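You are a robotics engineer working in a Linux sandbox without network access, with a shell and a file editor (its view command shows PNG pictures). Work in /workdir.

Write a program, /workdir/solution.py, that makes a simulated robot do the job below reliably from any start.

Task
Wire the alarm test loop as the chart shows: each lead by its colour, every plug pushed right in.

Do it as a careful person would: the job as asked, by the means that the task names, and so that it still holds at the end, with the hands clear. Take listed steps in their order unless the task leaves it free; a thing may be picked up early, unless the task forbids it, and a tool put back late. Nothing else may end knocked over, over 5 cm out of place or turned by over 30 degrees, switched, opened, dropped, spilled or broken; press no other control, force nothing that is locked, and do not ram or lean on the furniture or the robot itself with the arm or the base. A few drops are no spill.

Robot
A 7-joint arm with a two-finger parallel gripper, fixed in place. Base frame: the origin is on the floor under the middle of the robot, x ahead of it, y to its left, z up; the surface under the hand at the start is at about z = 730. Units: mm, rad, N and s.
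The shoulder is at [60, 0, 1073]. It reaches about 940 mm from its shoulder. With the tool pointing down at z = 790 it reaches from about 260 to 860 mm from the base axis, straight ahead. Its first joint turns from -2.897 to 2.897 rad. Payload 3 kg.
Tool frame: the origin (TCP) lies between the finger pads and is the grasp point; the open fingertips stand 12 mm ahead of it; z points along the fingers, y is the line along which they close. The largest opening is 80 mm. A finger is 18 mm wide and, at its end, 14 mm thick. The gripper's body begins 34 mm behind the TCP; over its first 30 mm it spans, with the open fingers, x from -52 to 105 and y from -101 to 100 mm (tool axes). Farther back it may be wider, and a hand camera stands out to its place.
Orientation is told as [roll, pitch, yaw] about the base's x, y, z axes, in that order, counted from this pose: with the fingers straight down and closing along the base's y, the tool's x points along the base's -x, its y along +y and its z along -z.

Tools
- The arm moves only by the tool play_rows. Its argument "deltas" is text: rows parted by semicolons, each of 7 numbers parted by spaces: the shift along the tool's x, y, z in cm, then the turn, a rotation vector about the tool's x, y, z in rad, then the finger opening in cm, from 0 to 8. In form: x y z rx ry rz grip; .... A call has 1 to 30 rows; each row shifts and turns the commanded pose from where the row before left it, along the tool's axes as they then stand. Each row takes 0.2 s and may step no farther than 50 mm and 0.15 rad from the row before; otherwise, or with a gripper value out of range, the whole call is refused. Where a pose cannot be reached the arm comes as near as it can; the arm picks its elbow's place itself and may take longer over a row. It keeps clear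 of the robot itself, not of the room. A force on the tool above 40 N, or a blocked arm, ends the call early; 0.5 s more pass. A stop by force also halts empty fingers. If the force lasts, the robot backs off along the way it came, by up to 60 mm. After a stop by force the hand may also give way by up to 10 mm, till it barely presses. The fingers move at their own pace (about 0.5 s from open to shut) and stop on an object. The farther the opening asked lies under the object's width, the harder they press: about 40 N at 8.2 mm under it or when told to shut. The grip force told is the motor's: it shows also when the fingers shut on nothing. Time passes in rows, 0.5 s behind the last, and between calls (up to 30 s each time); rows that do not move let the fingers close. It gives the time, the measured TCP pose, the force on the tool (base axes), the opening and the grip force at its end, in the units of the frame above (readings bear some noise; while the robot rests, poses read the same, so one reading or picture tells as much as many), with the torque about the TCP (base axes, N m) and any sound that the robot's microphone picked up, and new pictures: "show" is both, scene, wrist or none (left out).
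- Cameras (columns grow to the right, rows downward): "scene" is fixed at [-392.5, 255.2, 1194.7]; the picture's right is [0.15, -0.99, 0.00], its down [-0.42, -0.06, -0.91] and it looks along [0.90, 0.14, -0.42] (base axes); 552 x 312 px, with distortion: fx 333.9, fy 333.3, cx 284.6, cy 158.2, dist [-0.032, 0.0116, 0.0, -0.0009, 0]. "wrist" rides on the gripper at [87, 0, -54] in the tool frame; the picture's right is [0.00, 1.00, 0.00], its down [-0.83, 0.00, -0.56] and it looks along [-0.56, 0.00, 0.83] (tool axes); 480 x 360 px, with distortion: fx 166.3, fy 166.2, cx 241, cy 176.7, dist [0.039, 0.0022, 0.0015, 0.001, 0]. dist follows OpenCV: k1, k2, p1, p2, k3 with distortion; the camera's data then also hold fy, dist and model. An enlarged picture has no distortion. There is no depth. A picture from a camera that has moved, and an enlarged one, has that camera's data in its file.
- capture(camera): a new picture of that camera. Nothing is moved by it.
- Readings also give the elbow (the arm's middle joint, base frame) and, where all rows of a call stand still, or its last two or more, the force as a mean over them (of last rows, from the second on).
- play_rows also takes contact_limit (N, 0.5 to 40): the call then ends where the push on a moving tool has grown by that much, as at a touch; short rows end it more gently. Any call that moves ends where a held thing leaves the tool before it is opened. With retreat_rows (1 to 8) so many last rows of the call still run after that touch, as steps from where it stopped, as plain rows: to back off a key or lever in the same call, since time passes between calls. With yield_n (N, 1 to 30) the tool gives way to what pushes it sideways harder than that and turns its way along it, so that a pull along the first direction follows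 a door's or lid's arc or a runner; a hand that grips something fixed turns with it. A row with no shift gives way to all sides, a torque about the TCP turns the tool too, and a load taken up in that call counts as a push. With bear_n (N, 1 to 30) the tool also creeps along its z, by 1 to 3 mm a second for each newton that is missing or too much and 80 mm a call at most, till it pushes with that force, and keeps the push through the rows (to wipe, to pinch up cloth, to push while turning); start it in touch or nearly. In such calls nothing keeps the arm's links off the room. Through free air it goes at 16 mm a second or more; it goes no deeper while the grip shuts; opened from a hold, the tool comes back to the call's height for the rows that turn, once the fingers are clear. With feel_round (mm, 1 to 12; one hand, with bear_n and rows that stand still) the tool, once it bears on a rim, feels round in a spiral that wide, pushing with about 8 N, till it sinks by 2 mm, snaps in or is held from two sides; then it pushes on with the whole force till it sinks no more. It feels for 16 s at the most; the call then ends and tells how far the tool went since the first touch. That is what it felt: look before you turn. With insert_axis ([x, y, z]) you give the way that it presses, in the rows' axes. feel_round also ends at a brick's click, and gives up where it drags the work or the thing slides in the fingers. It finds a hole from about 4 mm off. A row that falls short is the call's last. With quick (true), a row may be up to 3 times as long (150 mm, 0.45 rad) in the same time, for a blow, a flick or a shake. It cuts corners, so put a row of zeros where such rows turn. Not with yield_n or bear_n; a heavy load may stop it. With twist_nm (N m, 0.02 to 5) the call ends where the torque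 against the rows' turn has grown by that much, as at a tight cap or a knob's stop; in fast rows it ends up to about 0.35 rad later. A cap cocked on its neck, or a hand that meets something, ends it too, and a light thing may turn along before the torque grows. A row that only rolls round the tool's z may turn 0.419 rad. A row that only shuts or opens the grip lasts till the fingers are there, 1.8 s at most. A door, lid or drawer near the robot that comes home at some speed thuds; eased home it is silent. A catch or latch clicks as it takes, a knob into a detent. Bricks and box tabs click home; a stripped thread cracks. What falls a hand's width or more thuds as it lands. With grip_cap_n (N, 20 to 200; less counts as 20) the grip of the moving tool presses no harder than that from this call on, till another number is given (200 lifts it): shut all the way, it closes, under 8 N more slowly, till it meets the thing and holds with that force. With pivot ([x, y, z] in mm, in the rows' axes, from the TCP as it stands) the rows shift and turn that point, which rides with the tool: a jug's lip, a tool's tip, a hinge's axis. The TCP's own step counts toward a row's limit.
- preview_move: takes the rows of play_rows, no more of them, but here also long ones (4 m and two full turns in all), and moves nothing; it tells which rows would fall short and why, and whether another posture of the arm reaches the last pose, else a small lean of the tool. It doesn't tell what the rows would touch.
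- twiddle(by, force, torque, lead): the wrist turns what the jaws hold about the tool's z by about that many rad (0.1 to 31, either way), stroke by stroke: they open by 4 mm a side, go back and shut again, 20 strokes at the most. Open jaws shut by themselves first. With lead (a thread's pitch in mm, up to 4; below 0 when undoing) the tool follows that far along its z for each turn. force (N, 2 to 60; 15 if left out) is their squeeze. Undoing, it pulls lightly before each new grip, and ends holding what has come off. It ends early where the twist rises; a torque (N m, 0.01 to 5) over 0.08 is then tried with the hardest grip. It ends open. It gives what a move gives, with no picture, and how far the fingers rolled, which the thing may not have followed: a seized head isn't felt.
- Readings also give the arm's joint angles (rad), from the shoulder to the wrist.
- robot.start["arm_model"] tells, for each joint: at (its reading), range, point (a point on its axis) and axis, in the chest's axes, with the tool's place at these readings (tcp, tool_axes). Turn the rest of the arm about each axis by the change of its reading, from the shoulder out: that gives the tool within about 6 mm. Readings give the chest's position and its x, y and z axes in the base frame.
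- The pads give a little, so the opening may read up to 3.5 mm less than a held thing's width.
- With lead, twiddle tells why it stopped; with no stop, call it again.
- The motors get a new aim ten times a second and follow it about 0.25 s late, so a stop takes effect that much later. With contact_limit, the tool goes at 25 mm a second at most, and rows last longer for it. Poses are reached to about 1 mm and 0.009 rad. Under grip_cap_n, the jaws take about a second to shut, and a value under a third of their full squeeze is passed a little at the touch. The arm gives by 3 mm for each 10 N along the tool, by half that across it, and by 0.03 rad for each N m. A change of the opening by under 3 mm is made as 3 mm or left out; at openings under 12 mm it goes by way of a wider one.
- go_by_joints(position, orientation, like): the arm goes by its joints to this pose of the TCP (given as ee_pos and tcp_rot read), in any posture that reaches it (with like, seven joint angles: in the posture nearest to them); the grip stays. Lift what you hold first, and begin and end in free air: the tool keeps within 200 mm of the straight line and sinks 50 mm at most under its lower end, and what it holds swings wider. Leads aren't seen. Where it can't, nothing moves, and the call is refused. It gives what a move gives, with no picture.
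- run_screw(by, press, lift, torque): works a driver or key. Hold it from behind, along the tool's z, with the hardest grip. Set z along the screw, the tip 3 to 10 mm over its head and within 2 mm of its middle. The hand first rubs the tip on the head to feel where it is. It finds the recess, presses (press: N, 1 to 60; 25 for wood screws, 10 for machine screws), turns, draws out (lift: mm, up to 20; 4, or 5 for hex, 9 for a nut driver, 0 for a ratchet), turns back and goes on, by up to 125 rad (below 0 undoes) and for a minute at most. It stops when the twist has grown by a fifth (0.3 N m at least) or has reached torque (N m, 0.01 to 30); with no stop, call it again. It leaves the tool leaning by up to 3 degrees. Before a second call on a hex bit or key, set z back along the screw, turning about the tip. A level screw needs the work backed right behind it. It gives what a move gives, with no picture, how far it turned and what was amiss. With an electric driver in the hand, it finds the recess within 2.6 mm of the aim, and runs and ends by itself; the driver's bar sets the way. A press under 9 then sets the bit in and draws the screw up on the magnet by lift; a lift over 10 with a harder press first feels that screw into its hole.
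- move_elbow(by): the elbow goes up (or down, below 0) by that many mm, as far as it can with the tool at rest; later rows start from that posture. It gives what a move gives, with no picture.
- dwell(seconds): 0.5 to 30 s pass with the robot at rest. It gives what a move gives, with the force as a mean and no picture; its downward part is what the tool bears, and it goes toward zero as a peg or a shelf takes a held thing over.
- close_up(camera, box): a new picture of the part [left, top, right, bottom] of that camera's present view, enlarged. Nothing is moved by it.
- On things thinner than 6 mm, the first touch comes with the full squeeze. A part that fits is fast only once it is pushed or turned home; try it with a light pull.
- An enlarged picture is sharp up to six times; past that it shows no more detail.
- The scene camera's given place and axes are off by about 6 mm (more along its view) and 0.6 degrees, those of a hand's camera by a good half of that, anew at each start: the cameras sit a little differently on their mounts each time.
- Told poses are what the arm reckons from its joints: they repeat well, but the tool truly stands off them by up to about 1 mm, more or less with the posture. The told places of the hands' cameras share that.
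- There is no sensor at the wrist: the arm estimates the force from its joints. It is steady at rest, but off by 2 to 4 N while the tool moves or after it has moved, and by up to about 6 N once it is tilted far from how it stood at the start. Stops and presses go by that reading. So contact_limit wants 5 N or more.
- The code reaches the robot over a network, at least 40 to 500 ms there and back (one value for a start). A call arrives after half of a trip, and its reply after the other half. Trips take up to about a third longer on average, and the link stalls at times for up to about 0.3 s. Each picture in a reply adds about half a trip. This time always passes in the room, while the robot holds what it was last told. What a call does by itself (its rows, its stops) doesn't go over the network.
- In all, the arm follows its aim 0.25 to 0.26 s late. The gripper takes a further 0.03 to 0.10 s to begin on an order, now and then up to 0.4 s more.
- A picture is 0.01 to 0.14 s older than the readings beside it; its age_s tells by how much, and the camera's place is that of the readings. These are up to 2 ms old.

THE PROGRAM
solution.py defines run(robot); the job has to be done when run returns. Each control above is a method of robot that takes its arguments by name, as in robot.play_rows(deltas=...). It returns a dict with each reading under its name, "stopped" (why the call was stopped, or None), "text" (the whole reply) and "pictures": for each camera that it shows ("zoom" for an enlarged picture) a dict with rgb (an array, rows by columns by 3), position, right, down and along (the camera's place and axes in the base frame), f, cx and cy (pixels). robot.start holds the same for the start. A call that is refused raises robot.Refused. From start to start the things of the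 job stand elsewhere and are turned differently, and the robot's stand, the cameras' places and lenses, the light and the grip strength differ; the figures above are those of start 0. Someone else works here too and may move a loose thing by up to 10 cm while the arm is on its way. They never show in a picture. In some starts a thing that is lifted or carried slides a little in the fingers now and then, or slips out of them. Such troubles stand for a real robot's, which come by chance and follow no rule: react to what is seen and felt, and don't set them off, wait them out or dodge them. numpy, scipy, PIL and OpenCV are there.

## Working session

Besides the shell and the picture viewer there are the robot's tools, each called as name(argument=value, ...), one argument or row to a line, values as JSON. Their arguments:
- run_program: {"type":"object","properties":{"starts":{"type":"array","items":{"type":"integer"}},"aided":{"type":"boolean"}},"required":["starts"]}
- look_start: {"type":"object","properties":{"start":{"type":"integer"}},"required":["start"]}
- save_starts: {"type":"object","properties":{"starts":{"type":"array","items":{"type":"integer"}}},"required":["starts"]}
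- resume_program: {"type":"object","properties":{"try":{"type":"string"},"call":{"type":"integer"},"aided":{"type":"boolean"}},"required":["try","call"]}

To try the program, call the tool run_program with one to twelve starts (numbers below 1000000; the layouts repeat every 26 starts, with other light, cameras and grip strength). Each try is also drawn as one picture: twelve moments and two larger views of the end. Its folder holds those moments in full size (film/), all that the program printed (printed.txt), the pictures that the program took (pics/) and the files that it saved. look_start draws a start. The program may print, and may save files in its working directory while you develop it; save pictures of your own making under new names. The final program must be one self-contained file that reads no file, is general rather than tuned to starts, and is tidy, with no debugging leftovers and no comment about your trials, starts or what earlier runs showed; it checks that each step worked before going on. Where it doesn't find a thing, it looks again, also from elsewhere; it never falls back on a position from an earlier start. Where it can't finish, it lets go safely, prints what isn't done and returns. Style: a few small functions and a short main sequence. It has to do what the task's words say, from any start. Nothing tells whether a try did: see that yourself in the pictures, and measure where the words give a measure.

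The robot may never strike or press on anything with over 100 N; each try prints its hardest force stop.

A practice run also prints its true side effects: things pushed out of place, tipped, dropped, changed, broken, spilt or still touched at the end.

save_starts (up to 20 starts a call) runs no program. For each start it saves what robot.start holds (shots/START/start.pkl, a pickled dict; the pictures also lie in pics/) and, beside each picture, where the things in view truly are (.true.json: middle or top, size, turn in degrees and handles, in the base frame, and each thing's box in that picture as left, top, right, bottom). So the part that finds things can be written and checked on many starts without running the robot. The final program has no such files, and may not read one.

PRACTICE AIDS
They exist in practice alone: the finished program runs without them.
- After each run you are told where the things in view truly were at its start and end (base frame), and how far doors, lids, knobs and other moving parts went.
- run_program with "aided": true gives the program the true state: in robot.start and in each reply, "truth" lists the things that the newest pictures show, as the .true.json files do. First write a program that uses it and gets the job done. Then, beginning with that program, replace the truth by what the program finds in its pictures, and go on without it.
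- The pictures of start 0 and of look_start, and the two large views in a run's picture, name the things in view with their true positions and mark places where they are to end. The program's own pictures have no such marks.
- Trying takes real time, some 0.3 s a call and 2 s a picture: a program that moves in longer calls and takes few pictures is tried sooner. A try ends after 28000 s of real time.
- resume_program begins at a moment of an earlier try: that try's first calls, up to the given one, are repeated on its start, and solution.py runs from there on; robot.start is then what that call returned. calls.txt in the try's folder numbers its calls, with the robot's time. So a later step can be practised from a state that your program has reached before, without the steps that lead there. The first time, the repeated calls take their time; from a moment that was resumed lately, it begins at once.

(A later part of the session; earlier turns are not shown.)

```bash
cd /workdir && cat src/e_job.py
```

```text
# ---------------------------------------------------------------- looking and getting about

LEAN_BIAS = 1.2 * DEG


class Lookout:
    """The arm in the row's frame, and what its camera finds."""

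    def __init__(self, robot):
        self.arm = Arm(robot)
        self.row = self.chart = self.white = None

    def here(self):
        return self.row.to_row(self.arm.aim[0])

    def go(self, at, yaw=FACING, lean=0.0, roll=0.0, **options):
        return self.arm.move(self.row.pose(at, yaw, lean, roll), **options)

    def sweep(self, at, yaw, lean, **options):
        """Ease straight there, the hand turning the way that its last joint allows."""
        arm, row, start = self.arm, self.row, self.here()
        first = arm.unwound(arm.aim[0], yaw_of(arm.aim[1])) - row.angle
        last = arm.unwound(row.to_base(at), yaw + row.angle) - row.angle
        return arm.move(*[row.pose(start + (at - start) * t, first + (last - first) * t, lean)
                          for t in np.sin(np.linspace(0, np.pi / 2, 21)[1:]) ** 2], **options)

    def rise(self, height=HIGH, **options):
        """Straight up, and back from the devices."""
        (pos, rot), (x, y, z) = self.arm.aim, self.here()
        return z > height - 1 or self.arm.move((pos + UP * min(45, height - z), rot),
                                               (self.row.to_base([x, min(y, -70), height]), rot), **options)

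    def fly(self, at, yaw=FACING, lean=0.0, roll=0.0):
        """With an empty hand: up, across by the joints, and down to the pose."""
        self.rise()
        above = self.row.pose([at[0], min(at[1], -70), max(at[2], HIGH)], yaw, lean)
        if not (self.arm.swing_to(*above) or self.arm.move(above)):
            return False
        return at[2] >= HIGH or self.go(at, yaw, lean, roll)

    def find_row(self):
        arm = self.arm
        for x, y, yaw in ((410, 380, 90), (300, 330, 90), (520, 330, 90), (450, 200, 45), (450, 0, 0), (410, -380, -90)):
            pose = np.array([x, y, BENCH_TOP + 270]), tool(yaw * DEG, 10 * DEG)
            if arm.swing_to(*pose) or arm.move(pose):
                self.row = spot_row(arm.look(), yaw * DEG)
                if self.row and self.calibrate():
                    return True
        return False

    def calibrate(self):
        """Fit the row and the camera's mounting to close views of the sockets."""
        pictures = []
        for at, yaw, lean in (((-190, -80, 125), 135, 0), ((-190, -60, 90), 90, 0), ((-130, -80, 125), 45, 5),
                              ((130, -80, 125), 45, 15), ((150, -60, 100), 90, 25), ((130, -80, 125), 135, 5)):
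            if self.go(at, yaw * DEG, lean * DEG) if pictures else self.fly(at, yaw * DEG, lean * DEG):
                pictures.append(self.arm.look().picture)
        row, fix = self.row, np.zeros(6)
        for reach, least in ((20, 8), (6, 15)):
            sightings = [(picture, socket_marks(View(picture, fix), row, reach)) for picture in pictures]
            if sum(len(marks) for _, marks in sightings) < least:
                return False
            row, fix, misfit = fit_row(sightings, row)
        log('row', row.numbers, fix[:3], misfit, sum(len(marks) for _, marks in sightings))
        if misfit < 2:
            self.row, self.arm.fix = row, fix
        return misfit < 2

    def find_chart(self):
        for x, y, z, lean in ((0, -70, 260, 45), (0, -110, 230, 45), (60, -90, 300, 40), (-40, -130, 300, 50)):
            if self.fly((x, y, z), FACING, lean * DEG):
                self.chart = read_chart(self.arm.look([90, 20, 390, 245]), self.row)
                if self.chart:
                    return True
        return False

    def survey(self, aside=0):
        """Look over the whole bench; aside moves the viewpoints."""
        views, xs = [], [-275, -35, 205]
        for x in xs[::-1] if self.here()[0] > 0 else xs:
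            at = (x - aside, -95 - abs(aside) / 2, HIGH)
            self.go(at, lean=-10 * DEG) if views else self.fly(at, lean=-10 * DEG)
            views.append(self.arm.look([90, 0, 390, 225]))
        if self.white is None:
            self.white = np.median(views[1].rgb.reshape(-1, 3), axis=0)
        dump(self, views)
        return Bench(views, self.row, self.white, self.chart)

    def look_again(self, plug):
        """The plug as it shows from close by, or None if it no longer lies there."""
        row, start = self.row, np.r_[plug.at[:2], plug.yaw]
        view = self.arm.look_at(row.to_base(plug.at), 4.5)
        mask = paint(cv2.GaussianBlur(view.rgb, (0, 0), 1), self.white, DIMMEST * 0.1, 0.3) == plug.colour
        (x, y, yaw), filled = fit_barrel(view, mask, lambda p: (row.to_base([*p[:2], RADIUS]), heading(p[2] + row.angle)),
                                         [start], [2, 2, 0.08])
        log('again', np.r_[x, y, yaw] - start, filled)
        if filled < 0.8 or np.hypot(x - start[0], y - start[1]) > 12:
            return None
        return Plug(plug.colour, np.array([x, y, RADIUS]), yaw)

    def look_in_hand(self, colour, held):
        """The barrel's middle in the tool frame and the lean that makes it level, with the view."""
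        pos, rot = self.arm.pos, self.arm.rot
        view = self.arm.look_at(pos + rot @ (held[:3] + [-11, 0, 0]), 4)
        rgb = cv2.GaussianBlur(view.rgb, (0, 0), 1) + 2.0
        grey = np.median((rgb / rgb.mean(-1, keepdims=True)).reshape(-1, 3), axis=0)
        mask = paint(rgb, 150 * grey, DIMMEST * 0.1, 0.2) == colour
        starts = [held + [x, 0, z, lean] for x, z, lean in product((0, -5, 5), (0, -3, 3), (0, -0.15, 0.15))]
        found, filled = fit_barrel(view, mask, lambda p: (pos + rot @ p[:3], rot @ [-np.cos(p[3]), 0, np.sin(p[3])]),
                                   starts, [1.5, 0.5, 1, 0.04], 4)
        log('in hand', found[:3], found[3] / DEG, 'was', held[:3], held[3] / DEG, filled)
        return (found + [0, 0, 0, LEAN_BIAS] if filled > 0.8 else None), view


# ---------------------------------------------------------------- handling the leads

ENTERED, STAYS = 18.0, 22.0
PUSH = 25.0
ROCKING = np.repeat([1.5, -1.5, -1.5, 1.5], 3) * DEG
ASIDE = Plug(None, np.array([-255.0, -145.0, RADIUS]), np.pi)


class Hand(Lookout):
    """The moves that the job is made of. Each tells whether it worked."""

    def __init__(self, robot):
        super().__init__(robot)
        self.fast = set()

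    def holding(self):
        return self.arm.opening == 0 and 10.5 < self.arm.gap < 14.2

    def approach(self, at, yaw, lean, opening, roll=0.0):
        self.rise()
        self.arm.jaws(opening)
        return self.fly(at + HOVER * UP, yaw, lean, roll)

    def close_on(self, at, yaw, lean, roll=0.0):
        """Come down round a barrel and grip it."""
        opening = self.arm.opening
        if not (self.go(at + 18 * UP, yaw, lean, roll) and self.go(at, yaw, lean, roll, step=4, contact_limit=10)):
            return False
        log('down', self.row.to_row(self.arm.pos) - at, self.arm.force)
        self.arm.jaws(0)
        log('gap', self.arm.gap)
        if not self.holding():
            self.arm.jaws(opening)
        return self.holding()

    def drag(self, drag):
        """Set the shut fingers on a cord and draw it along the bench."""
        if (self.approach(drag.at, drag.yaw, drag.lean, 0) and self.go(drag.at + 12 * UP, drag.yaw, drag.lean)
                and self.go(drag.at, drag.yaw, drag.lean, step=3)):
            self.go(drag.at + drag.shift, drag.yaw, drag.lean, step=5, contact_limit=22)
        log('dragged', self.here() - drag.at, self.arm.force, self.arm.gap)
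        end = self.here()
        self.go(end + 12 * UP, drag.yaw, drag.lean)
        self.go(end + 0.4 * (drag.at - end) + 20 * UP, drag.yaw, drag.lean, step=12)
        self.shed()

    def shed(self):
        """Rise from among the cords, and shake off any that hangs on the fingers."""
        x, y, _ = self.here()
        rot = self.arm.aim[1]
        for aside in (0, 30, -30):
            self.arm.move((self.arm.aim[0] + UP * (70 - self.here()[2]), rot),
                          (self.row.to_base([x + aside, min(y, -85), 70]), rot), step=15)
            for opening in (70, 0, 70) if aside else (70,):
                self.arm.jaws(opening)
            if self.rise(contact_limit=7):
                return
            log('hooked')

    def pick(self, plug, grasp):
        """Take a plug that lies on the bench; gives how it is held, or None."""
        seen = self.approach(grasp.at, grasp.yaw, grasp.lean, grasp.opening) and self.look_again(plug)
        if seen and self.close_on(grasp.at + seen.at - plug.at,
                                  grasp.yaw + np.clip(wrap(seen.yaw - plug.yaw), -0.06, 0.06), grasp.lean):
            return hold(grasp.lean, self.row.to_row(self.arm.pos)[2] - RADIUS)
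        return None

    def hoist(self, lean):
        """Lift the held lead until it hangs clear of all others."""
        yaw, rightmost = (0, 100) if np.cos(yaw_of(self.arm.aim[1]) - self.row.angle) > 0 else (np.pi, -40)
        top = np.array([np.clip(self.here()[0], -220, rightmost), -115, HOIST])
        return self.rise(CARRY, step=18) and self.sweep(top, yaw, lean, contact_limit=14)

    def lay(self, landing):
        """Lay the hanging lead on top of the others, its far plug at the landing."""
        path, yaw = laying_path(landing)
        return (self.sweep(path[0], yaw, LEANS[0])
                and self.arm.move(*[self.row.pose(at, yaw, LEANS[0]) for at in path], step=14))

    def poised(self, socket, held, roll, depth, offset=0.0):
        """The pose that holds the plug level, its tip that deep in the socket."""
        pos, rot = self.row.pose(tcp_at(socket, held, roll, depth), FACING, held[3], roll)
        return pos + offset, rot

    def depth(self, held):
        """How far the held plug's tip is behind the devices' face."""
        return self.row.to_row(self.arm.pos + self.arm.rot @ held[:3])[1] + HALF + PIN

    def carry(self, socket, held, roll):
        """Bring the held plug before the socket."""
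        return (self.rise(CARRY, step=18)
                and self.sweep(np.r_[tcp_at(socket, held, roll, -40)[:2], CARRY], FACING, held[3], step=18)
                and self.arm.move(self.poised(socket, held, roll, -40), step=18) and self.holding())

    def insert(self, planner, socket, held):
        """Line the held plug up with the socket, push it in and let go."""
        arm, row = self.arm, self.row
        for _ in range(3):
            held, view = self.look_in_hand(self.chart[socket], held)
            way = held is not None and self.holding() and planner.way_in(socket, held)
            log('way', way)
            if not way:
                return False
            deepest, roll = way
            seen = see_socket(view, row, socket, 4)
            poised = partial(self.poised, socket, held, roll, offset=0.0 if seen is None else seen - row.sockets[socket])
            if arm.move(poised(-40), poised(-7), step=12):
                unloaded = arm.force
                if self.enter(poised, held):
                    self.push_home(socket, deepest + 8 * (deepest == PIN) - self.depth(held), unloaded)
                    if socket in self.fast or self.depth(held) > STAYS:
                        self.let_go()
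                        return True
            if not arm.move((arm.pos - 25 * row.inward, arm.aim[1]), poised(-40), step=10):
                return False
        return False

    def enter(self, poised, held):
        """Bring the pin well into the hole; feel for it if it meets the rim."""
        arm = self.arm
        arm.move(poised(ENTERED), step=1.6, contact_limit=16)
        reached = self.depth(held)
        log('entered', self.depth(held), arm.force)
        if reached < 9 and arm.move(poised(min(reached, 0) - 1), step=3):
            arm.move(arm.aim, arm.aim, bear_n=10, feel_round=5, insert_axis=(arm.aim[1].T @ self.row.inward).tolist())
            arm.aim = arm.pos, arm.rot
            log('felt', self.depth(held), arm.force, arm.reply.get('heard'))
        return self.depth(held) > min(9, max(reached, 0) + 5) and self.holding()

    def push_home(self, socket, farthest, unloaded):
        """Push the held plug until it has snapped in and stands, giving way sideways and rocking it if it sticks."""
        arm, inward, mouth = self.arm, self.row.inward, self.row.sockets[socket]
        snaps, start, gone, rocking = arm.snaps, arm.pos, 0.0, iter(ROCKING)
        for _ in range(40):
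            force, before, gone = arm.force - unloaded, gone, (arm.pos - start) @ inward
            push = -force @ inward
            stands = push > PUSH - 6 and gone - before < 0.8
            pitch = next(rocking, None) if stands else 0.0
            log('  push', gone, 'of', farthest, force, pitch, arm.reply.get('heard'))
            if arm.snaps > snaps:
                self.fast.add(socket)
            if stands and socket in self.fast or pitch is None or gone > farthest - 0.5:
                break
            shift = min((PUSH - push) / 3, 3, farthest - gone + 1) * inward + 0.15 * (force + push * inward)
            rock = Rotation.from_rotvec(pitch * self.row.axes[:, 0]).as_matrix()
            if not arm.move((mouth + rock @ (arm.aim[0] - mouth) + shift, rock @ arm.aim[1]), step=2):
                break
        if socket not in self.fast: log('no snap')

    def let_go(self):
        """Take the load off, open, and back away from the devices."""
        self.arm.move((self.arm.pos, self.arm.aim[1]))
        self.arm.jaws(24)
        self.arm.move((self.arm.aim[0] - 8 * self.row.inward + 4 * UP, self.arm.aim[1]))

    def put_down(self, at, yaw):
        """Lay what the hand may still hold on the bench, and open."""
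        log('failed', self.arm.reply['stopped'])
        if self.arm.opening == 0 and self.arm.gap > 2:
            self.rise(CARRY, step=18)
            self.sweep(np.r_[at[:2], CARRY], yaw, LEANS[0], step=18)
            self.go(np.r_[at[:2], 24], yaw, LEANS[0], step=5, contact_limit=8)
        self.arm.jaws(30)
        self.shed()

    def plug_in(self, planner, socket, grasp, held, landing):
        """Take the held plug to its socket; with a landing, lay the lead out anew on the way."""
        hoisted = landing and self.hoist(grasp.lean)
        if ((landing is None or hoisted and self.lay(landing)) and self.carry(socket, held, grasp.roll)
                and self.insert(planner, socket, held)):
            return True
        if hoisted and self.holding() and self.hoist(grasp.lean) and self.lay(ASIDE):
            self.put_down(ASIDE.at + [440, 0, 0], 0)
        else:
            self.put_down(np.minimum(grasp.at, [300, -90, 0]), grasp.yaw)
        return False

    def wire(self, planner, plug, grasp, socket, landing=None):
        held = self.pick(plug, grasp)
        return held is not None and self.plug_in(planner, socket, grasp, held, landing)

    def take_seated(self, grasp):
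        return (self.approach(grasp.at, FACING, grasp.lean, grasp.opening, grasp.roll)
                and self.close_on(grasp.at, FACING, grasp.lean, grasp.roll))

    def draw_back(self, grasp, socket, distance):
        """Take hold of the plug in a socket and pull it back."""
        if not self.take_seated(grasp):
            return False
        self.fast.discard(socket)
        if self.go(grasp.at - [0, distance, 0], FACING, grasp.lean, grasp.roll, step=3):
            return True
        self.let_go()
        return False

    def begin_anew(self, planner, grasp, socket, landing):
        """Pull out a lead's first plug, so that its second can be laid in a better place."""
        return self.draw_back(grasp, socket, PIN + 25) and self.plug_in(planner, socket, grasp, hold(grasp.lean), landing)

    def press_in(self, grasp, socket, gap):
        """Draw a plug that is not right in part of the way out, and push it home."""
        if self.draw_back(grasp, socket, max(15 - gap, 0)):
            self.arm.move((self.arm.pos, self.arm.aim[1]))
            self.push_home(socket, max(gap, 15) + 8, self.arm.force)
            self.let_go()

    def firm_up(self, grasp, socket):
        """Push a seated plug once more: a tug on its cord may have eased it out."""
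        log('FIRM', socket)
        if grasp and self.take_seated(grasp):
            self.push_home(socket, 10, self.arm.force)
            self.let_go()


# ---------------------------------------------------------------- the job

MOST_STEPS = 40
HOME_WITHIN = 1.5


class Job(Hand):
    """Chooses the next move from what a survey shows."""

    def __init__(self, robot):
        super().__init__(robot)
        self.chance = np.random.default_rng(0)
        self.tries = Counter()

    def undone(self, bench):
        """The sockets whose plug is not both seen and heard to be right in."""
        return [s for s in range(len(self.chart)) if bench.plugged.get(s, PIN) > HOME_WITHIN or s not in self.fast]

    def first_moves(self, planner, colour, sockets):
        """(cost, kind, move) for a loose lead. Those near the devices or the bench's edge come first."""
        plugs = [p for p in planner.bench.plugs if p.colour == colour]
        landings = list(planner.landings(colour, sockets))
        if not (plugs and landings):
            return
        cost, socket, landing = min(landings, key=lambda option: option[0])
        out = -np.array([p.at[1] for p in plugs])
        cost += min((out.mean() - 100) / 7, (250 - out.max()) / 12)
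        grasps = [planner.grasp(plug, socket, DROOP) for plug in plugs]
        for plug, grasp in zip(plugs, grasps):
            if grasp:
                yield cost + grasp.cost, 'first', partial(self.wire, planner, plug, grasp, socket, landing)
            drag = (self.tries[colour, 'first'] > 1 or not any(grasps)) and planner.drag(plug)
            if drag:
                yield cost + 4 + 0.3 * drag.cost, 'drag', partial(self.drag, drag)

    def second_moves(self, planner, colour, sockets):
        """(cost, kind, move) for a lead with one plug in; if it can be, it is finished at once."""
        taken, free = sorted(sockets, key=lambda s: s not in planner.bench.plugged)
        for plug in planner.bench.plugs:
            grasp = plug.colour == colour and planner.grasp(plug, free)
            if grasp:
                yield (grasp.cost - 25 + 5 * self.tries[colour, 'second'], 'second',
                       partial(self.wire, planner, plug, grasp, free))
        landings = [option for option in planner.landings(colour, sockets) if option[1] == taken]
        grasp = planner.regrasp(taken)
        if grasp and landings:
            cost, _, landing = min(landings, key=lambda option: option[0])
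            yield cost + 6, 'anew', partial(self.begin_anew, planner, grasp, taken, landing)

    def pressing_moves(self, planner, sockets):
        """(cost, kind, move) for the plugs that are in these sockets, but not right in."""
        for socket in set(sockets) & set(self.undone(planner.bench)) & set(planner.bench.plugged):
            grasp = planner.regrasp(socket)
            if grasp:
                yield (15 * self.tries[self.chart[socket], socket] - 40, socket,
                       partial(self.press_in, grasp, socket, max(planner.bench.plugged[socket], 0)))

    def step(self, bench):
        """Make the most promising move; False if the survey offers none."""
        planner, options = Planner(self.arm, self.row, bench, self.chance), []
        for colour in range(len(COLOURS)):
            sockets = [s for s, c in enumerate(self.chart) if c == colour]
            count = sum(s in bench.plugged for s in sockets)
            moves = list(self.pressing_moves(planner, sockets))
            if count < 2:
                moves += (self.second_moves if count else self.first_moves)(planner, colour, sockets)
            options += [(cost + self.tries[colour, kind] * self.chance.uniform(1, 4), (colour, kind), move)
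                        for cost, kind, move in moves]
        if not options:
            return False
        _, key, move = min(options, key=lambda option: option[0])
        self.tries[key] += 1
        draw(bench, move)
        move()
        return True

    def wire_up(self):
        """Look and move in turn until all plugs are in; gives the last survey."""
        bench = self.survey()
        for count in range(MOST_STEPS):
            if not self.undone(bench):
                break
            bench = self.survey(0 if self.step(bench) else (40, -30, 0, 20, -50, 0)[count % 6])
        return bench

    def work(self):
        """Do the job; gives what is left undone, in words."""
        if not (self.find_row() and self.find_chart()):
            return ['the sockets or the chart could not be made out, so nothing is wired']
        bench = self.wire_up()
        if not self.undone(bench):
            planner = Planner(self.arm, self.row, bench, self.chance)
            for socket in bench.plugged:
                self.firm_up(planner.regrasp(socket), socket)
            bench = self.wire_up()
        draw(bench)
        return ['the %s plug for socket %d from the left is not right in' % (COLOURS[self.chart[s]], s + 1)
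                for s in self.undone(bench)]


def run(robot):
    job = Job(robot)
    try:
        left = job.work()
    except robot.Refused as refusal:
        left = ['the wiring was broken off with %d of 10 plugs in (%s)' % (len(job.fast), refusal)]
        if job.row:
            job.put_down(np.array([0.0, -140.0, 0.0]), FACING)
    for words in left:
        print('Not done: %s.' % words)
```

```bash
cd /workdir && cat src/c_sight.py src/d_plan.py src/z_debug.py; cat dev/sum.py dev/build.sh dev/ed.py
```

```text
# ---------------------------------------------------------------- colours and the chart

COLOURS = ('red', 'orange', 'yellow', 'green', 'blue')
HUES = np.array([-1.0, 22.0, 47.0, 145.0, 221.0])
DIMMEST = np.array([0.35, 0.7, 0.7, 0.3, 0.35])


def shades(rgb, white):
    """Hue, saturation and brightness, with white taken for neutral and of brightness one."""
    return np.moveaxis(cv2.cvtColor((rgb / white).astype(np.float32), cv2.COLOR_RGB2HSV), -1, 0)


def paint(rgb, white, dimmest=DIMMEST, palest=0.4):
    """For each pixel the index of the lead colour that it has, or -1."""
    hue, saturation, value = shades(rgb, white)
    off = abs((hue[..., None] - HUES + 180) % 360 - 180)
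    colour = off.argmin(-1)
    return np.where((off.min(-1) < 28) & (saturation > palest) & (value > dimmest[colour]), colour, -1)


def read_chart(view, row):
    """The colour for each socket: the line across the chart's ten wire ends. None if unreadable."""
    wall = grid(np.arange(-330, 330), np.arange(90, 420))[..., [0, 2, 1]] + [0, 200, 0]
    points = row.to_base(wall)
    seen, rgb = view.sees(points), view.sample(points)
    if not seen.any():
        return None
    white = np.median(rgb[seen & (rgb.sum(-1) >= np.percentile(rgb[seen].sum(-1), 70))], axis=0)
    votes = Counter()
    for line in np.where(seen, paint(rgb, white, DIMMEST * 0.7, 0.28), -1):
        runs, count = ndimage.label(line >= 0)
        runs = [np.nonzero(runs == n + 1)[0] for n in range(count)]
        runs = [run for run in runs if len(run) > 2]
        order = tuple(int(np.bincount(line[run]).argmax()) for run in runs)
        steps = np.diff([run.mean() for run in runs])
        if sorted(order) == sorted(2 * list(range(5))) and steps.max() < 2 * steps.min():
            votes[order] += 1
    best = votes.most_common(1)
    return best[0][0] if best and best[0][1] >= 4 else None


# ---------------------------------------------------------------- plugs and cords on the bench

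RADIUS, HALF, PIN, BOOT = 7.0, 14.0, 30.0, 10.0
CELLS = grid(np.arange(-500, 385), np.arange(-290, 0))

Plug = namedtuple('Plug', 'colour at yaw')


def frame(yaw):
    """Rows: ahead, to the left, up."""
    return turn('z', yaw).T


def lookup(cells, points):
    """A map of the bench at points of the row's frame; zero outside it."""
    index = np.moveaxis(points[..., 1::-1] - CELLS[0, 0, 1::-1], -1, 0)
    return ndimage.map_coordinates(cells, index, order=1)


def bulky_things(colour, seen):
    """Where patches of one colour lie that are too wide to be part of a lead."""
    disc, solid = cv2.getStructuringElement(cv2.MORPH_ELLIPSE, (33, 33)), np.zeros(seen.shape, bool)
    for index in range(len(COLOURS)):
        patches = ndimage.binary_closing(colour == index, iterations=2) | ~seen
        solid |= cv2.morphologyEx(patches.astype(np.uint8), cv2.MORPH_OPEN, disc) > 0
    return ndimage.binary_dilation(solid & (colour >= 0), iterations=4)


class Bench:
    """The bench from above, in the row's frame: where each colour lies, and the plugs.

    plugged tells for each socket with a plug in it how far that stands out; plugs are the loose ones.
    """

    def __init__(self, views, row, white, chart):
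        gaps = [seat_gap(views, row, socket, colour, white) for socket, colour in enumerate(chart)]
        self.plugged = {socket: gap for socket, gap in enumerate(gaps) if gap is not None}
        points = row.to_base(CELLS + RADIUS * UP)
        far = np.array([np.where(v.sees(points), np.linalg.norm(points - v.eye, axis=-1), np.inf) for v in views])
        rgb = np.take_along_axis(np.array([v.sample(points) for v in views]), far.argmin(0)[None, ..., None], 0)[0]
        seen = np.isfinite(far.min(0))
        colour = np.where(seen & (CELLS[..., 1] < -3), paint(rgb, white), -1)
        self.bulky = bulky_things(np.where(seen, paint(rgb, white, DIMMEST * 0.4), -1), seen)
        colour[self.bulky] = -1
        self.masks = [(colour == c).astype(np.float32) for c in range(len(COLOURS))]
        self.dark = np.clip((0.6 - shades(rgb, white)[2]) * 5, 0, 1) * (colour < 0)
        self.rgb = rgb  # debug
        self.plugs = [plug for c in range(len(COLOURS))
                      for plug in self.find_plugs(c, [s for s in self.plugged if chart[s] == c])]
        self.cords = (colour >= 0).astype(np.float32)
        for plug in self.plugs:
            local = abs((CELLS - plug.at) @ frame(plug.yaw).T)
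            self.cords[(local[..., 0] < HALF + 5) & (local[..., 1] < RADIUS + 4) & (colour == plug.colour)] = 0

    def likeness(self, colour, at, yaw):
        """How well a barrel with its boot and cord explains the map at each of the points."""
        def share(cells, along, across):
            return lookup(cells, at[..., None, :] + grid(along, across).reshape(-1, 3) @ frame(yaw)).mean(-1)

        own = self.masks[colour]
        return (share(own, np.arange(-13, 14, 2), np.arange(-6, 7, 2))
                - 0.5 * share(own, np.arange(-12, 13, 3), [-13, -9, 9, 13]) - 0.2 * share(own, [-17, 17, 20], [-5, 0, 5])
                + 0.2 * share(self.dark, [-18, -20, -22], [-1, 1]) + 0.2 * share(own, [-27, -30, -33], [0]))

    def find_plugs(self, colour, taken):
        """The loose plugs of the lead that has plugs in the taken sockets."""
        full = ndimage.gaussian_filter(self.masks[colour], 5)
        near, found = grid(np.arange(-9, 10, 1.5), np.arange(-9, 10, 1.5)).reshape(-1, 3), []
        for seed in CELLS[(full == ndimage.maximum_filter(full, 15)) & (full > 0.55)]:
            yaws = np.arange(0, 360, 12) * DEG
            scores = np.array([self.likeness(colour, seed + near, yaw) for yaw in yaws])
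            turned, place = np.unravel_index(scores.argmax(), scores.shape)
            start = np.r_[(seed + near[place])[:2], yaws[turned]]
            score, (x, y, yaw) = climb(lambda p: self.likeness(colour, np.r_[p[:2], 0], p[2]), start, [1, 1, 0.08])
            found.append((score, Plug(colour, np.array([x, y, RADIUS]), wrap(yaw))))
        plugs = []
        for score, plug in sorted(found, key=lambda f: -f[0]):
            plugged = any(abs(plug.at[0] - SOCKET_X[s]) < 25 and plug.at[1] > -20 - self.plugged[s] for s in taken)
            if score > 0.8 and not plugged and all(np.linalg.norm(plug.at - p.at) > 12 for p in plugs):
                plugs.append(plug)
        return plugs[:2 - len(taken)]

    def follow(self, colour, at, yaw, length):
        """Points 6 mm apart along a cord, from at onward, as far as it shows."""
        points, lost, swings = [], 0, np.arange(-40, 41, 5) * DEG
        soft = ndimage.gaussian_filter(self.masks[colour], 1)
        while len(points) * 6 < length and lost < 6:
            rays = np.array([at + np.outer(np.arange(3, 20, 2), heading(yaw + s)) for s in swings])
            cover = lookup(soft, rays).mean(-1) - 0.15 * abs(swings)
            yaw += swings[cover.argmax()]
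            at = at + 6 * heading(yaw)
            lost = lost + 1 if lookup(self.masks[colour], at[None])[0] < 0.5 else 0
            points.append(at)
        return np.array(points[:len(points) - lost]).reshape(-1, 3)


def climb(score, start, steps):
    """The best score near start, and where it is."""
    simplex = np.vstack([start, start + np.diag(steps)])
    best = optimize.minimize(lambda p: -score(p), start, method='Nelder-Mead',
                             options=dict(initial_simplex=simplex, xatol=0.01, fatol=1e-4, maxfev=300))
    return -best.fun, best.x


def silhouette(view, centre, axis):
    """The pixels that a barrel fills, seen from behind."""
    side = np.cross(axis, UP) / np.linalg.norm(np.cross(axis, UP))
    angles = np.arange(0, 360, 15) * DEG
    ring = np.outer(np.cos(angles), side) + np.outer(np.sin(angles), np.cross(side, axis))
    shape = np.zeros(view.rgb.shape[:2], np.uint8)
    for fill, ends in ((1, ((HALF, 6.85), (-HALF, 6.85))), (0, ((-HALF, 3.9), (-HALF - BOOT, 2.8)))):
        rims = np.vstack([centre + along * axis + radius * ring for along, radius in ends])
        cv2.fillConvexPoly(shape, cv2.convexHull(np.round(view.project(rims) * 16).astype(np.int32)), fill, shift=4)
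    return shape


def fit_barrel(view, mask, pose_of, starts, steps, tries=1):
    """The numbers whose barrel (centre, axis = pose_of(numbers)) best fills the mask, and how well."""
    area = float(silhouette(view, *pose_of(starts[0])).sum()) + 1
    gain = (2 * mask - 1).astype(np.float32)

    def score(numbers):
        return cv2.sumElems(gain * silhouette(view, *pose_of(numbers)))[0] / area

    tops = [climb(score, start, np.array(steps)) for start in sorted(starts, key=score)[-tries:]]
    _, numbers = climb(score, max(tops, key=lambda top: top[0])[1], np.array(steps) * 0.4)
    shape = silhouette(view, *pose_of(numbers)) > 0
    return numbers, mask[shape].mean() if shape.any() else 0.0


def seat_gap(views, row, socket, colour, white):
    """How far a barrel of that colour stands off the socket's face; None if the socket holds none."""
    home = row.sockets[socket] - HALF * row.inward
    view = min(views, key=lambda v: np.linalg.norm(v.eye - home)).around(home - 12 * row.inward, 36, 4)
    mask = paint(view.rgb, white, DIMMEST * 0.4) == colour
    (gap, aside), filled = fit_barrel(view, mask, lambda p: (home + row.axes @ [p[1], -p[0], 0], row.inward),
                                      [np.array([gap, 0.0]) for gap in range(0, 25, 2)], [1, 0.5])
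    if 0.5 < filled < 0.9 or filled > 0.5 and not -3 < gap < 0.5: log('seat', socket, gap, aside, filled)
    return gap if filled > 0.8 and abs(aside) < 3 and -4 < gap < 25 else None

# ---------------------------------------------------------------- room for the hand

Grasp = namedtuple('Grasp', 'cost at yaw lean roll opening')
Drag = namedtuple('Drag', 'cost at yaw lean shift')

HOIST, HIGH, CARRY, HOVER = 500.0, 200.0, 95.0, 55.0
DEEP, SHALLOW, PRESSING = 1.6, 5.0, 1.7
FINGER_ROOM = 7.0
LEANS = np.array([10, 15, 20, 25]) * DEG
ROLLS = np.array([0, -8, 8, -14, -18, -22, -25]) * DEG
DROOP = 9 * DEG


def tip_drop(lean):
    """How far the lowest edge of the fingertips lies under the TCP."""
    return 12 * np.cos(lean) + 9 * np.sin(lean)


def hold_point(lean):
    """Where along the barrel the TCP leaves the fingers room before the socket's face."""
    return HALF - FINGER_ROOM - 9 * np.cos(lean) - 12 * np.sin(lean)


def hold(lean, height=None):
    """A held plug: its barrel's middle in the tool frame, and the lean at which it is level."""
    height = DEEP + tip_drop(lean) - RADIUS if height is None else height
    return np.r_[tool(0, lean).T @ [-hold_point(lean), 0, -height], lean]


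def tcp_at(socket, held, roll, depth):
    """Where the TCP is when the held plug's tip is that deep in the socket."""
    return [SOCKET_X[socket], depth - HALF - PIN, SOCKET_HEIGHT] - tool(FACING, held[3], roll) @ held[:3]


def laying_path(landing):
    """Where the hand goes to lay a hanging lead from the landing on, and the yaw that it keeps."""
    yaw = landing.yaw + np.pi
    steps = ((35, HOIST), (35, 465), (70, 435), (155, 380), (275, 265))
    return [landing.at * [1, 1, 0] + [0, 10, height] + along * heading(yaw) for along, height in steps], yaw


def clearance(points, at, rot, opening):
    """How near the hand comes to the points. Its parts are boxes that reach back along the tool."""
    inner = opening / 2 if opening else -9
    back, front, near, far, tip = np.array([[-9, 9, inner, opening / 2 + 15, 12],
                                            [-11, 11, inner, opening / 2 + 32, -8],
                                            [-21, 21, -99, 101, -34],
                                            [-52, 0, -99, 22, -45],
                                            [0, 105, -99, 28, -46]]).T
    x, y, z = ((points - at) @ rot).T[..., None]
    return np.max([back - x, x - front, near - abs(y), abs(y) - far, z - tip], 0).min(initial=99)


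def ridge(xs, profile):
    """Points of a (y, z) profile, drawn out along the row."""
    return np.array([(x, y, z) for x in xs for y, z in profile], float)


DEVICES = np.vstack([
    ridge(np.arange(-330, 331, 6), [(-4, 10), (0, 25), (0, 42), (0, 58), (14, 70), (14, 81), (40, 96), (40, 110)]),
    ridge(np.arange(230, 303, 6), [(18, 88), (25, 96), (32, 106)]),
    ridge(np.arange(-540, -400, 6), [(-40, 15), (-40, 30), (-30, 44), (0, 44)])])


def plug_points(at, yaw):
    """Points on the upper half of a plug."""
    arc = np.array([[0, np.cos(a), np.sin(a)] for a in np.arange(0, 181, 45) * DEG])
    rings = [(along, RADIUS) for along in np.linspace(-HALF, HALF, 8)]
    rings += [(along, 3.4) for along in np.r_[-HALF - BOOT:-HALF:4, HALF + 4:HALF + PIN + 1:4]]
    return at + np.vstack([radius * arc + [along, 0, 0] for along, radius in rings]) @ frame(yaw)


class Planner:
    """Chooses grasps and drags that the arm reaches and that keep the hand off other things."""

    def __init__(self, arm, row, bench, chance):
        self.arm, self.row, self.bench, self.chance = arm, row, bench, chance
        seated = [plug_points([SOCKET_X[s], -HALF - gap, SOCKET_HEIGHT], FACING) for s, gap in bench.plugged.items()]
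        self.fixed = np.vstack([DEVICES, CELLS[::4, ::4][bench.bulky[::4, ::4]] + 30 * UP, *seated])

    def loose(self, but=None):
        return np.vstack([np.zeros((0, 3))] + [plug_points(p.at, p.yaw) for p in self.bench.plugs if p is not but])

    def free(self, at, yaw, lean, roll, opening, margin=3.0):
        return (self.arm.within_reach(*self.row.pose(at, yaw, lean, roll))
                and clearance(self.fixed, at, tool(yaw, lean, roll), opening) > margin)

    def roll_at(self, socket, held, depth=PIN, margin=2.0):
        """The least roll with which the held plug can be pushed that deep into the socket, or None."""
        return next((roll for roll in ROLLS
                     if self.free(tcp_at(socket, held, roll, depth), FACING, held[3], roll, 24, margin)), None)

    def way_in(self, socket, held):
        """How deep the hand has room to push the plug as it now sits, and at what roll; or None."""
        rolls = ((depth, self.roll_at(socket, held, depth, 0.5)) for depth in (PIN, PIN - 3, PIN - 6))
        return next((way for way in rolls if way[1] is not None and held[3] < 35 * DEG), None)

    def regrasp(self, socket):
        """The way to take hold of the plug that is in a socket, or None."""
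        for lean in LEANS[1:]:
            roll = self.roll_at(socket, hold(lean))
            if roll is not None:
                at = tcp_at(socket, hold(lean), roll, PIN - max(self.bench.plugged[socket], 0))
                return Grasp(0, at, FACING, lean, roll, 24)
        return None

    def cords_near(self, at, yaw, along, across):
        """The square millimetres of cord in a patch on both sides of a line."""
        return lookup(self.bench.cords, at + grid(along, np.r_[-across, across]) @ frame(yaw)).sum()

    def covered(self, plug):
        """Whether another cord lies over the plug's pin, barrel or boot."""
        tail = plug.at + grid(np.arange(-HALF - BOOT - 12, -HALF), [-0.5, 0.5]) @ frame(plug.yaw)
        return (self.cords_near(plug.at, plug.yaw, np.arange(-12, 13), np.arange(0.5, 5)) > 12
                or self.cords_near(plug.at, plug.yaw, np.arange(HALF + 5, HALF + PIN - 3), np.array([0.5])) > 4
                or self.others_at(plug.colour, tail) > 7)

    def others_at(self, colour, points):
        """At how many of the points a cord of another colour shows."""
        return (lookup(self.bench.cords, points) - lookup(self.bench.masks[colour], points)).clip(0).sum()

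    def grasp(self, plug, socket, droop=0.0):
        """The best way to take the plug by its barrel so that it can go to the socket, or None.

        A grasp is preferred that still serves if the plug droops that much in the fingers.
        """
        if self.covered(plug):
            return None
        near, options = np.vstack([self.loose(plug), plug_points(plug.at, plug.yaw)]), []
        near = near[np.linalg.norm(near - plug.at, axis=1) < 130]
        for lean in LEANS:
            roll = self.roll_at(socket, hold(lean))
            if roll is None:
                continue
            risk = sum(self.way_in(socket, hold(lean) - [0, 0, 0, droop * share]) is None for share in (0.5, 1, 1.5))
            for skew, opening in product(np.array([0, -12, 12, -24, 24, -36, 36]) * DEG, (21, 26, 32, 40)):
                yaw = plug.yaw + skew
                middle = plug.at + 7 * abs(skew) * heading(plug.yaw)
                cords = self.cords_near(middle, yaw, np.arange(-13, 12), np.arange(6, opening / 2 + 17))
                at = middle + hold_point(lean) * heading(yaw)
                at[2] = (SHALLOW if cords > 6 else DEEP) + tip_drop(lean)
                room = clearance(near, at, tool(yaw, lean), opening)
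                if room > 1.8 and self.free(at, yaw, lean, 0, opening):
                    cost = (abs(skew) * 7 + lean * 5 + abs(roll) * 4 + opening * 0.02 + 0.4 * max(5 - room, 0) + risk
                            + (cords > 6) * (0.6 + 2 * lean + 3 * abs(skew)) + cords * 0.004)
                    options.append(Grasp(cost, at, yaw, lean, roll, opening))
        return min(options, key=lambda option: option.cost, default=None)

    def landings(self, colour, sockets):
        """(cost, socket, Plug): a lead's first socket, and where its far plug may then be laid."""
        others = [plug_points(p.at, p.yaw)[::3] for p in self.bench.plugs if p.colour != colour]
        others = np.vstack([self.fixed[self.fixed[:, 1] < -45], np.full((1, 3), 999), *others])
        for (socket, side), y, span in product(zip(sockets, (1, -1)), range(-128, -180, -6), (395, 370)):
            ray = np.array([side * np.sqrt(span ** 2 - (y + 38) ** 2), y + 38, 0])
            landing = Plug(colour, ray + [SOCKET_X[socket], -38, RADIUS], np.arctan2(ray[1], ray[0]))
            path, yaw = laying_path(landing)
            if abs(landing.at[0]) < 300 and self.arm.within_reach(*self.row.pose(path[0], yaw, LEANS[0]), 12):
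                room = np.linalg.norm((others - landing.at - 10 * heading(landing.yaw))[:, :2], axis=1).min()
                under = self.others_at(colour, landing.at + grid(np.arange(-30, 25, 2), np.arange(-24, 25, 2)) @ frame(yaw))
                cost = 0.06 * max(70 - room, 0) + 0.4 * max(42 - room, 0) + 0.007 * under + 0.06 * (395 - span)
                yield cost + 0.02 * abs(y + 150) + 0.4 * self.chance.random(), socket, landing

    def drag(self, plug):
        """The best way to put the shut fingers on the plug's cord and draw it into the open, or None."""
        loose, holds = self.loose(), []
        cord = self.bench.follow(plug.colour, plug.at - (HALF + BOOT) * heading(plug.yaw), plug.yaw + np.pi, 150)
        for (count, point), yaw, (lean, inset) in product(enumerate(cord), np.arange(0, 181, 15) * DEG,
                                                          ((6 * DEG, 7), (14 * DEG, 4), (22 * DEG, 2.5), (22 * DEG, 6))):
            at = point - (12 * np.sin(lean) - 9 * np.cos(lean) + inset) * heading(yaw)
            at[2] = PRESSING + tip_drop(lean)
            if lookup(self.bench.masks[plug.colour], point[None])[0] > 0.5:
                patch = point + grid(np.arange(-inset - 2, 20 - inset), np.arange(-16, 17)) @ frame(yaw)
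                cost = (0.5 * count + 3 * lean + abs(yaw - FACING) + (lean > 0.3) * 0.4 * inset
                        + 0.04 * self.others_at(plug.colour, patch))
                holds.append((cost + self.chance.random(), at, yaw, lean))
        for cost, at, yaw, lean in sorted(holds, key=lambda hold: hold[0]):
            if self.free(at + 2 * UP, yaw, lean, 0, 0, 2.5) and clearance(loose, at, tool(yaw, lean), 0) > 2:
                ways = self.ways_out(plug, at, yaw, lean)
                if ways:
                    more, shift = min(ways, key=lambda way: way[0])
                    return Drag(cost + more, at, yaw, lean, shift)
        return None

    def ways_out(self, plug, at, yaw, lean):
        """(cost, shift) of the straight drags that are free from this hold."""
        others, ways = self.loose(plug), []
        for angle, length in product(np.arange(0, 360, 22.5) * DEG, range(40, 131, 15)):
            shift = length * heading(angle)
            goal, path = plug.at + shift, np.outer(np.linspace(0.2, 1, 5), shift)
            astray = np.linalg.norm(goal[:2] - np.clip(goal[:2], [-320, -210], [290, -114]))
            if astray > 60 or not all(self.free(at + 2 * UP + step, yaw, lean, 0, 0, 2.5) for step in path):
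                continue
            swept = (path[:, None] + [at, plug.at, plug.at + 30 * heading(plug.yaw)]).reshape(-1, 1, 3)
            bumps = (np.linalg.norm((others - swept)[..., :2], axis=-1).min(0) < 18).sum()
            crowd = (np.linalg.norm((others - goal)[:, :2], axis=-1) < 36).sum()
            ways.append((0.3 * astray + 0.04 * length + 0.04 * bumps + 0.05 * crowd
                         + 0.05 * max(shift @ heading(plug.yaw), 0) + self.chance.random(), shift))
        return ways



# debugging aids
import os, pickle
_n = [0]; _arm = []; _f = open('log.txt', 'w')
_init = Arm.__init__
def _i(self, robot): _arm.append(self); _init(self, robot)
Arm.__init__ = _i
def log(*a):
    f = lambda v: ('%.2f' % v if isinstance(v, float) else '[' + ' '.join('%.1f' % u for u in v) + ']' if isinstance(v, np.ndarray) else str(v))
    print('%.0f' % _arm[0].reply['time'], *map(f, a), file=_f, flush=True)
def dump(job, views):
    pics = [dict(v.picture, rgb=cv2.imencode('.png', v.rgb)[1]) for v in views]
    pickle.dump(dict(pics=pics, row=job.row.numbers, fix=job.arm.fix, white=job.white, chart=job.chart), open('s%02d.pkl' % _n[0], 'wb'))
def draw(bench, move=None):
    im = bench.rgb.copy(); P = lambda q: tuple(int(round(u)) for u in q[:2] - CELLS[0, 0, :2])
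    for p in bench.plugs: cv2.line(im, P(p.at), P(p.at + 44 * heading(p.yaw)), (255, 0, 255), 1)
    name = move.func.__name__.upper() if move else 'END'; words = []
    for a in move.args if move else ():
        if isinstance(a, Plug):
            words += [COLOURS[a.colour], a.at[:2], a.yaw / DEG]
            if not any(a is p for p in bench.plugs): cv2.line(im, P(a.at), P(a.at + 44 * heading(a.yaw)), (0, 255, 255), 1); cv2.circle(im, P(a.at), 8, (0, 255, 255), 1)
        elif isinstance(a, (Grasp, Drag)):
            o = getattr(a, 'opening', 0) / 2
            for s in (-1, 1):
                q = a.at + np.array([[-7, s * o, 0], [11, s * o, 0], [11, s * (o + 15), 0], [-7, s * (o + 15), 0]]) @ frame(a.yaw)
                cv2.polylines(im, [np.array([P(u) for u in q])], True, (255, 255, 255), 1)
            if isinstance(a, Drag): cv2.arrowedLine(im, P(a.at), P(a.at + a.shift), (255, 255, 255), 1); words += [a.at, np.array(a[2:4]) / DEG, a.shift]
            else: words += ['c%.1f z%.0f' % (a.cost, a.at[2]), np.array(a[2:5]) / DEG, a.opening]
        elif not isinstance(a, Planner): words.append(a)
    log('#%d' % _n[0], name, *words)
    if not move: log('gaps', np.array([bench.plugged.get(s, 99) for s in range(10)]))
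    im = np.ascontiguousarray(im[::-1, :, ::-1]); cv2.putText(im, '%d %s t=%.0f' % (_n[0], name, _arm[0].reply['time']), (3, 284), 0, .6, (0, 255, 255), 2)
    cv2.imwrite('b%02d.png' % _n[0], im); _n[0] += 1
_note = Arm.note
def _nt(self, reply):
    _note(self, reply)
    odd = {k: v for k, v in reply.items() if k.startswith('out of') or (k == 'stopped' and v) or (k == 'heard' and v != 'snap')}
    if odd: log('!!!', str(odd).replace('the force on the tool passed its limit', 'F').replace('the commanded pose is now the measured one', '').replace('(the readings are from after the stop)', '')[:200], self.pos, self.force)
Arm.note = _nt
import sys,glob,re
for d in sorted(glob.glob(f'/workdir/runs/{sys.argv[1]}'+('' if 'start' in sys.argv[1] else '_start*')),key=lambda d:int(d.split('start')[-1])):
    L=((open(d+'/log.txt').read() if glob.glob(d+'/log.txt') else '')+open(d+'/printed.txt').read()).split('\n')
    c=lambda w:sum(w in l for l in L)
    print(d.split('/')[-1],' '.join(f'{w.lower()} {c(w)}' for w in ('WIRE','DRAG','BEGIN','PRESS','failed','felt','!!!') if c(w)),'|',[l for l in L if l][-1][:110])
    if len(sys.argv)>2:
        for l in L:
            if re.search(sys.argv[2],l): print('   ',l[:200])
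cd /workdir && cat src/[a-z]_*.py > solution.py && python3 -m pyflakes solution.py 2>/dev/null; python3 -m py_compile solution.py
def sub(path, pairs):
    s=open(path).read()
    for a,b in pairs:
        assert s.count(a)==1,(path,a,s.count(a))
        s=s.replace(a,b)
    open(path,'w').write(s)
def between(path,a,b):
    s=open(path).read(); i=s.index(a); j=s.index(b,i) if b else len(s); return s[i:j]
A,B,C,P,J=['/workdir/src/'+n+'.py' for n in ('a_arm','b_row','c_sight','d_plan','e_job')]
```

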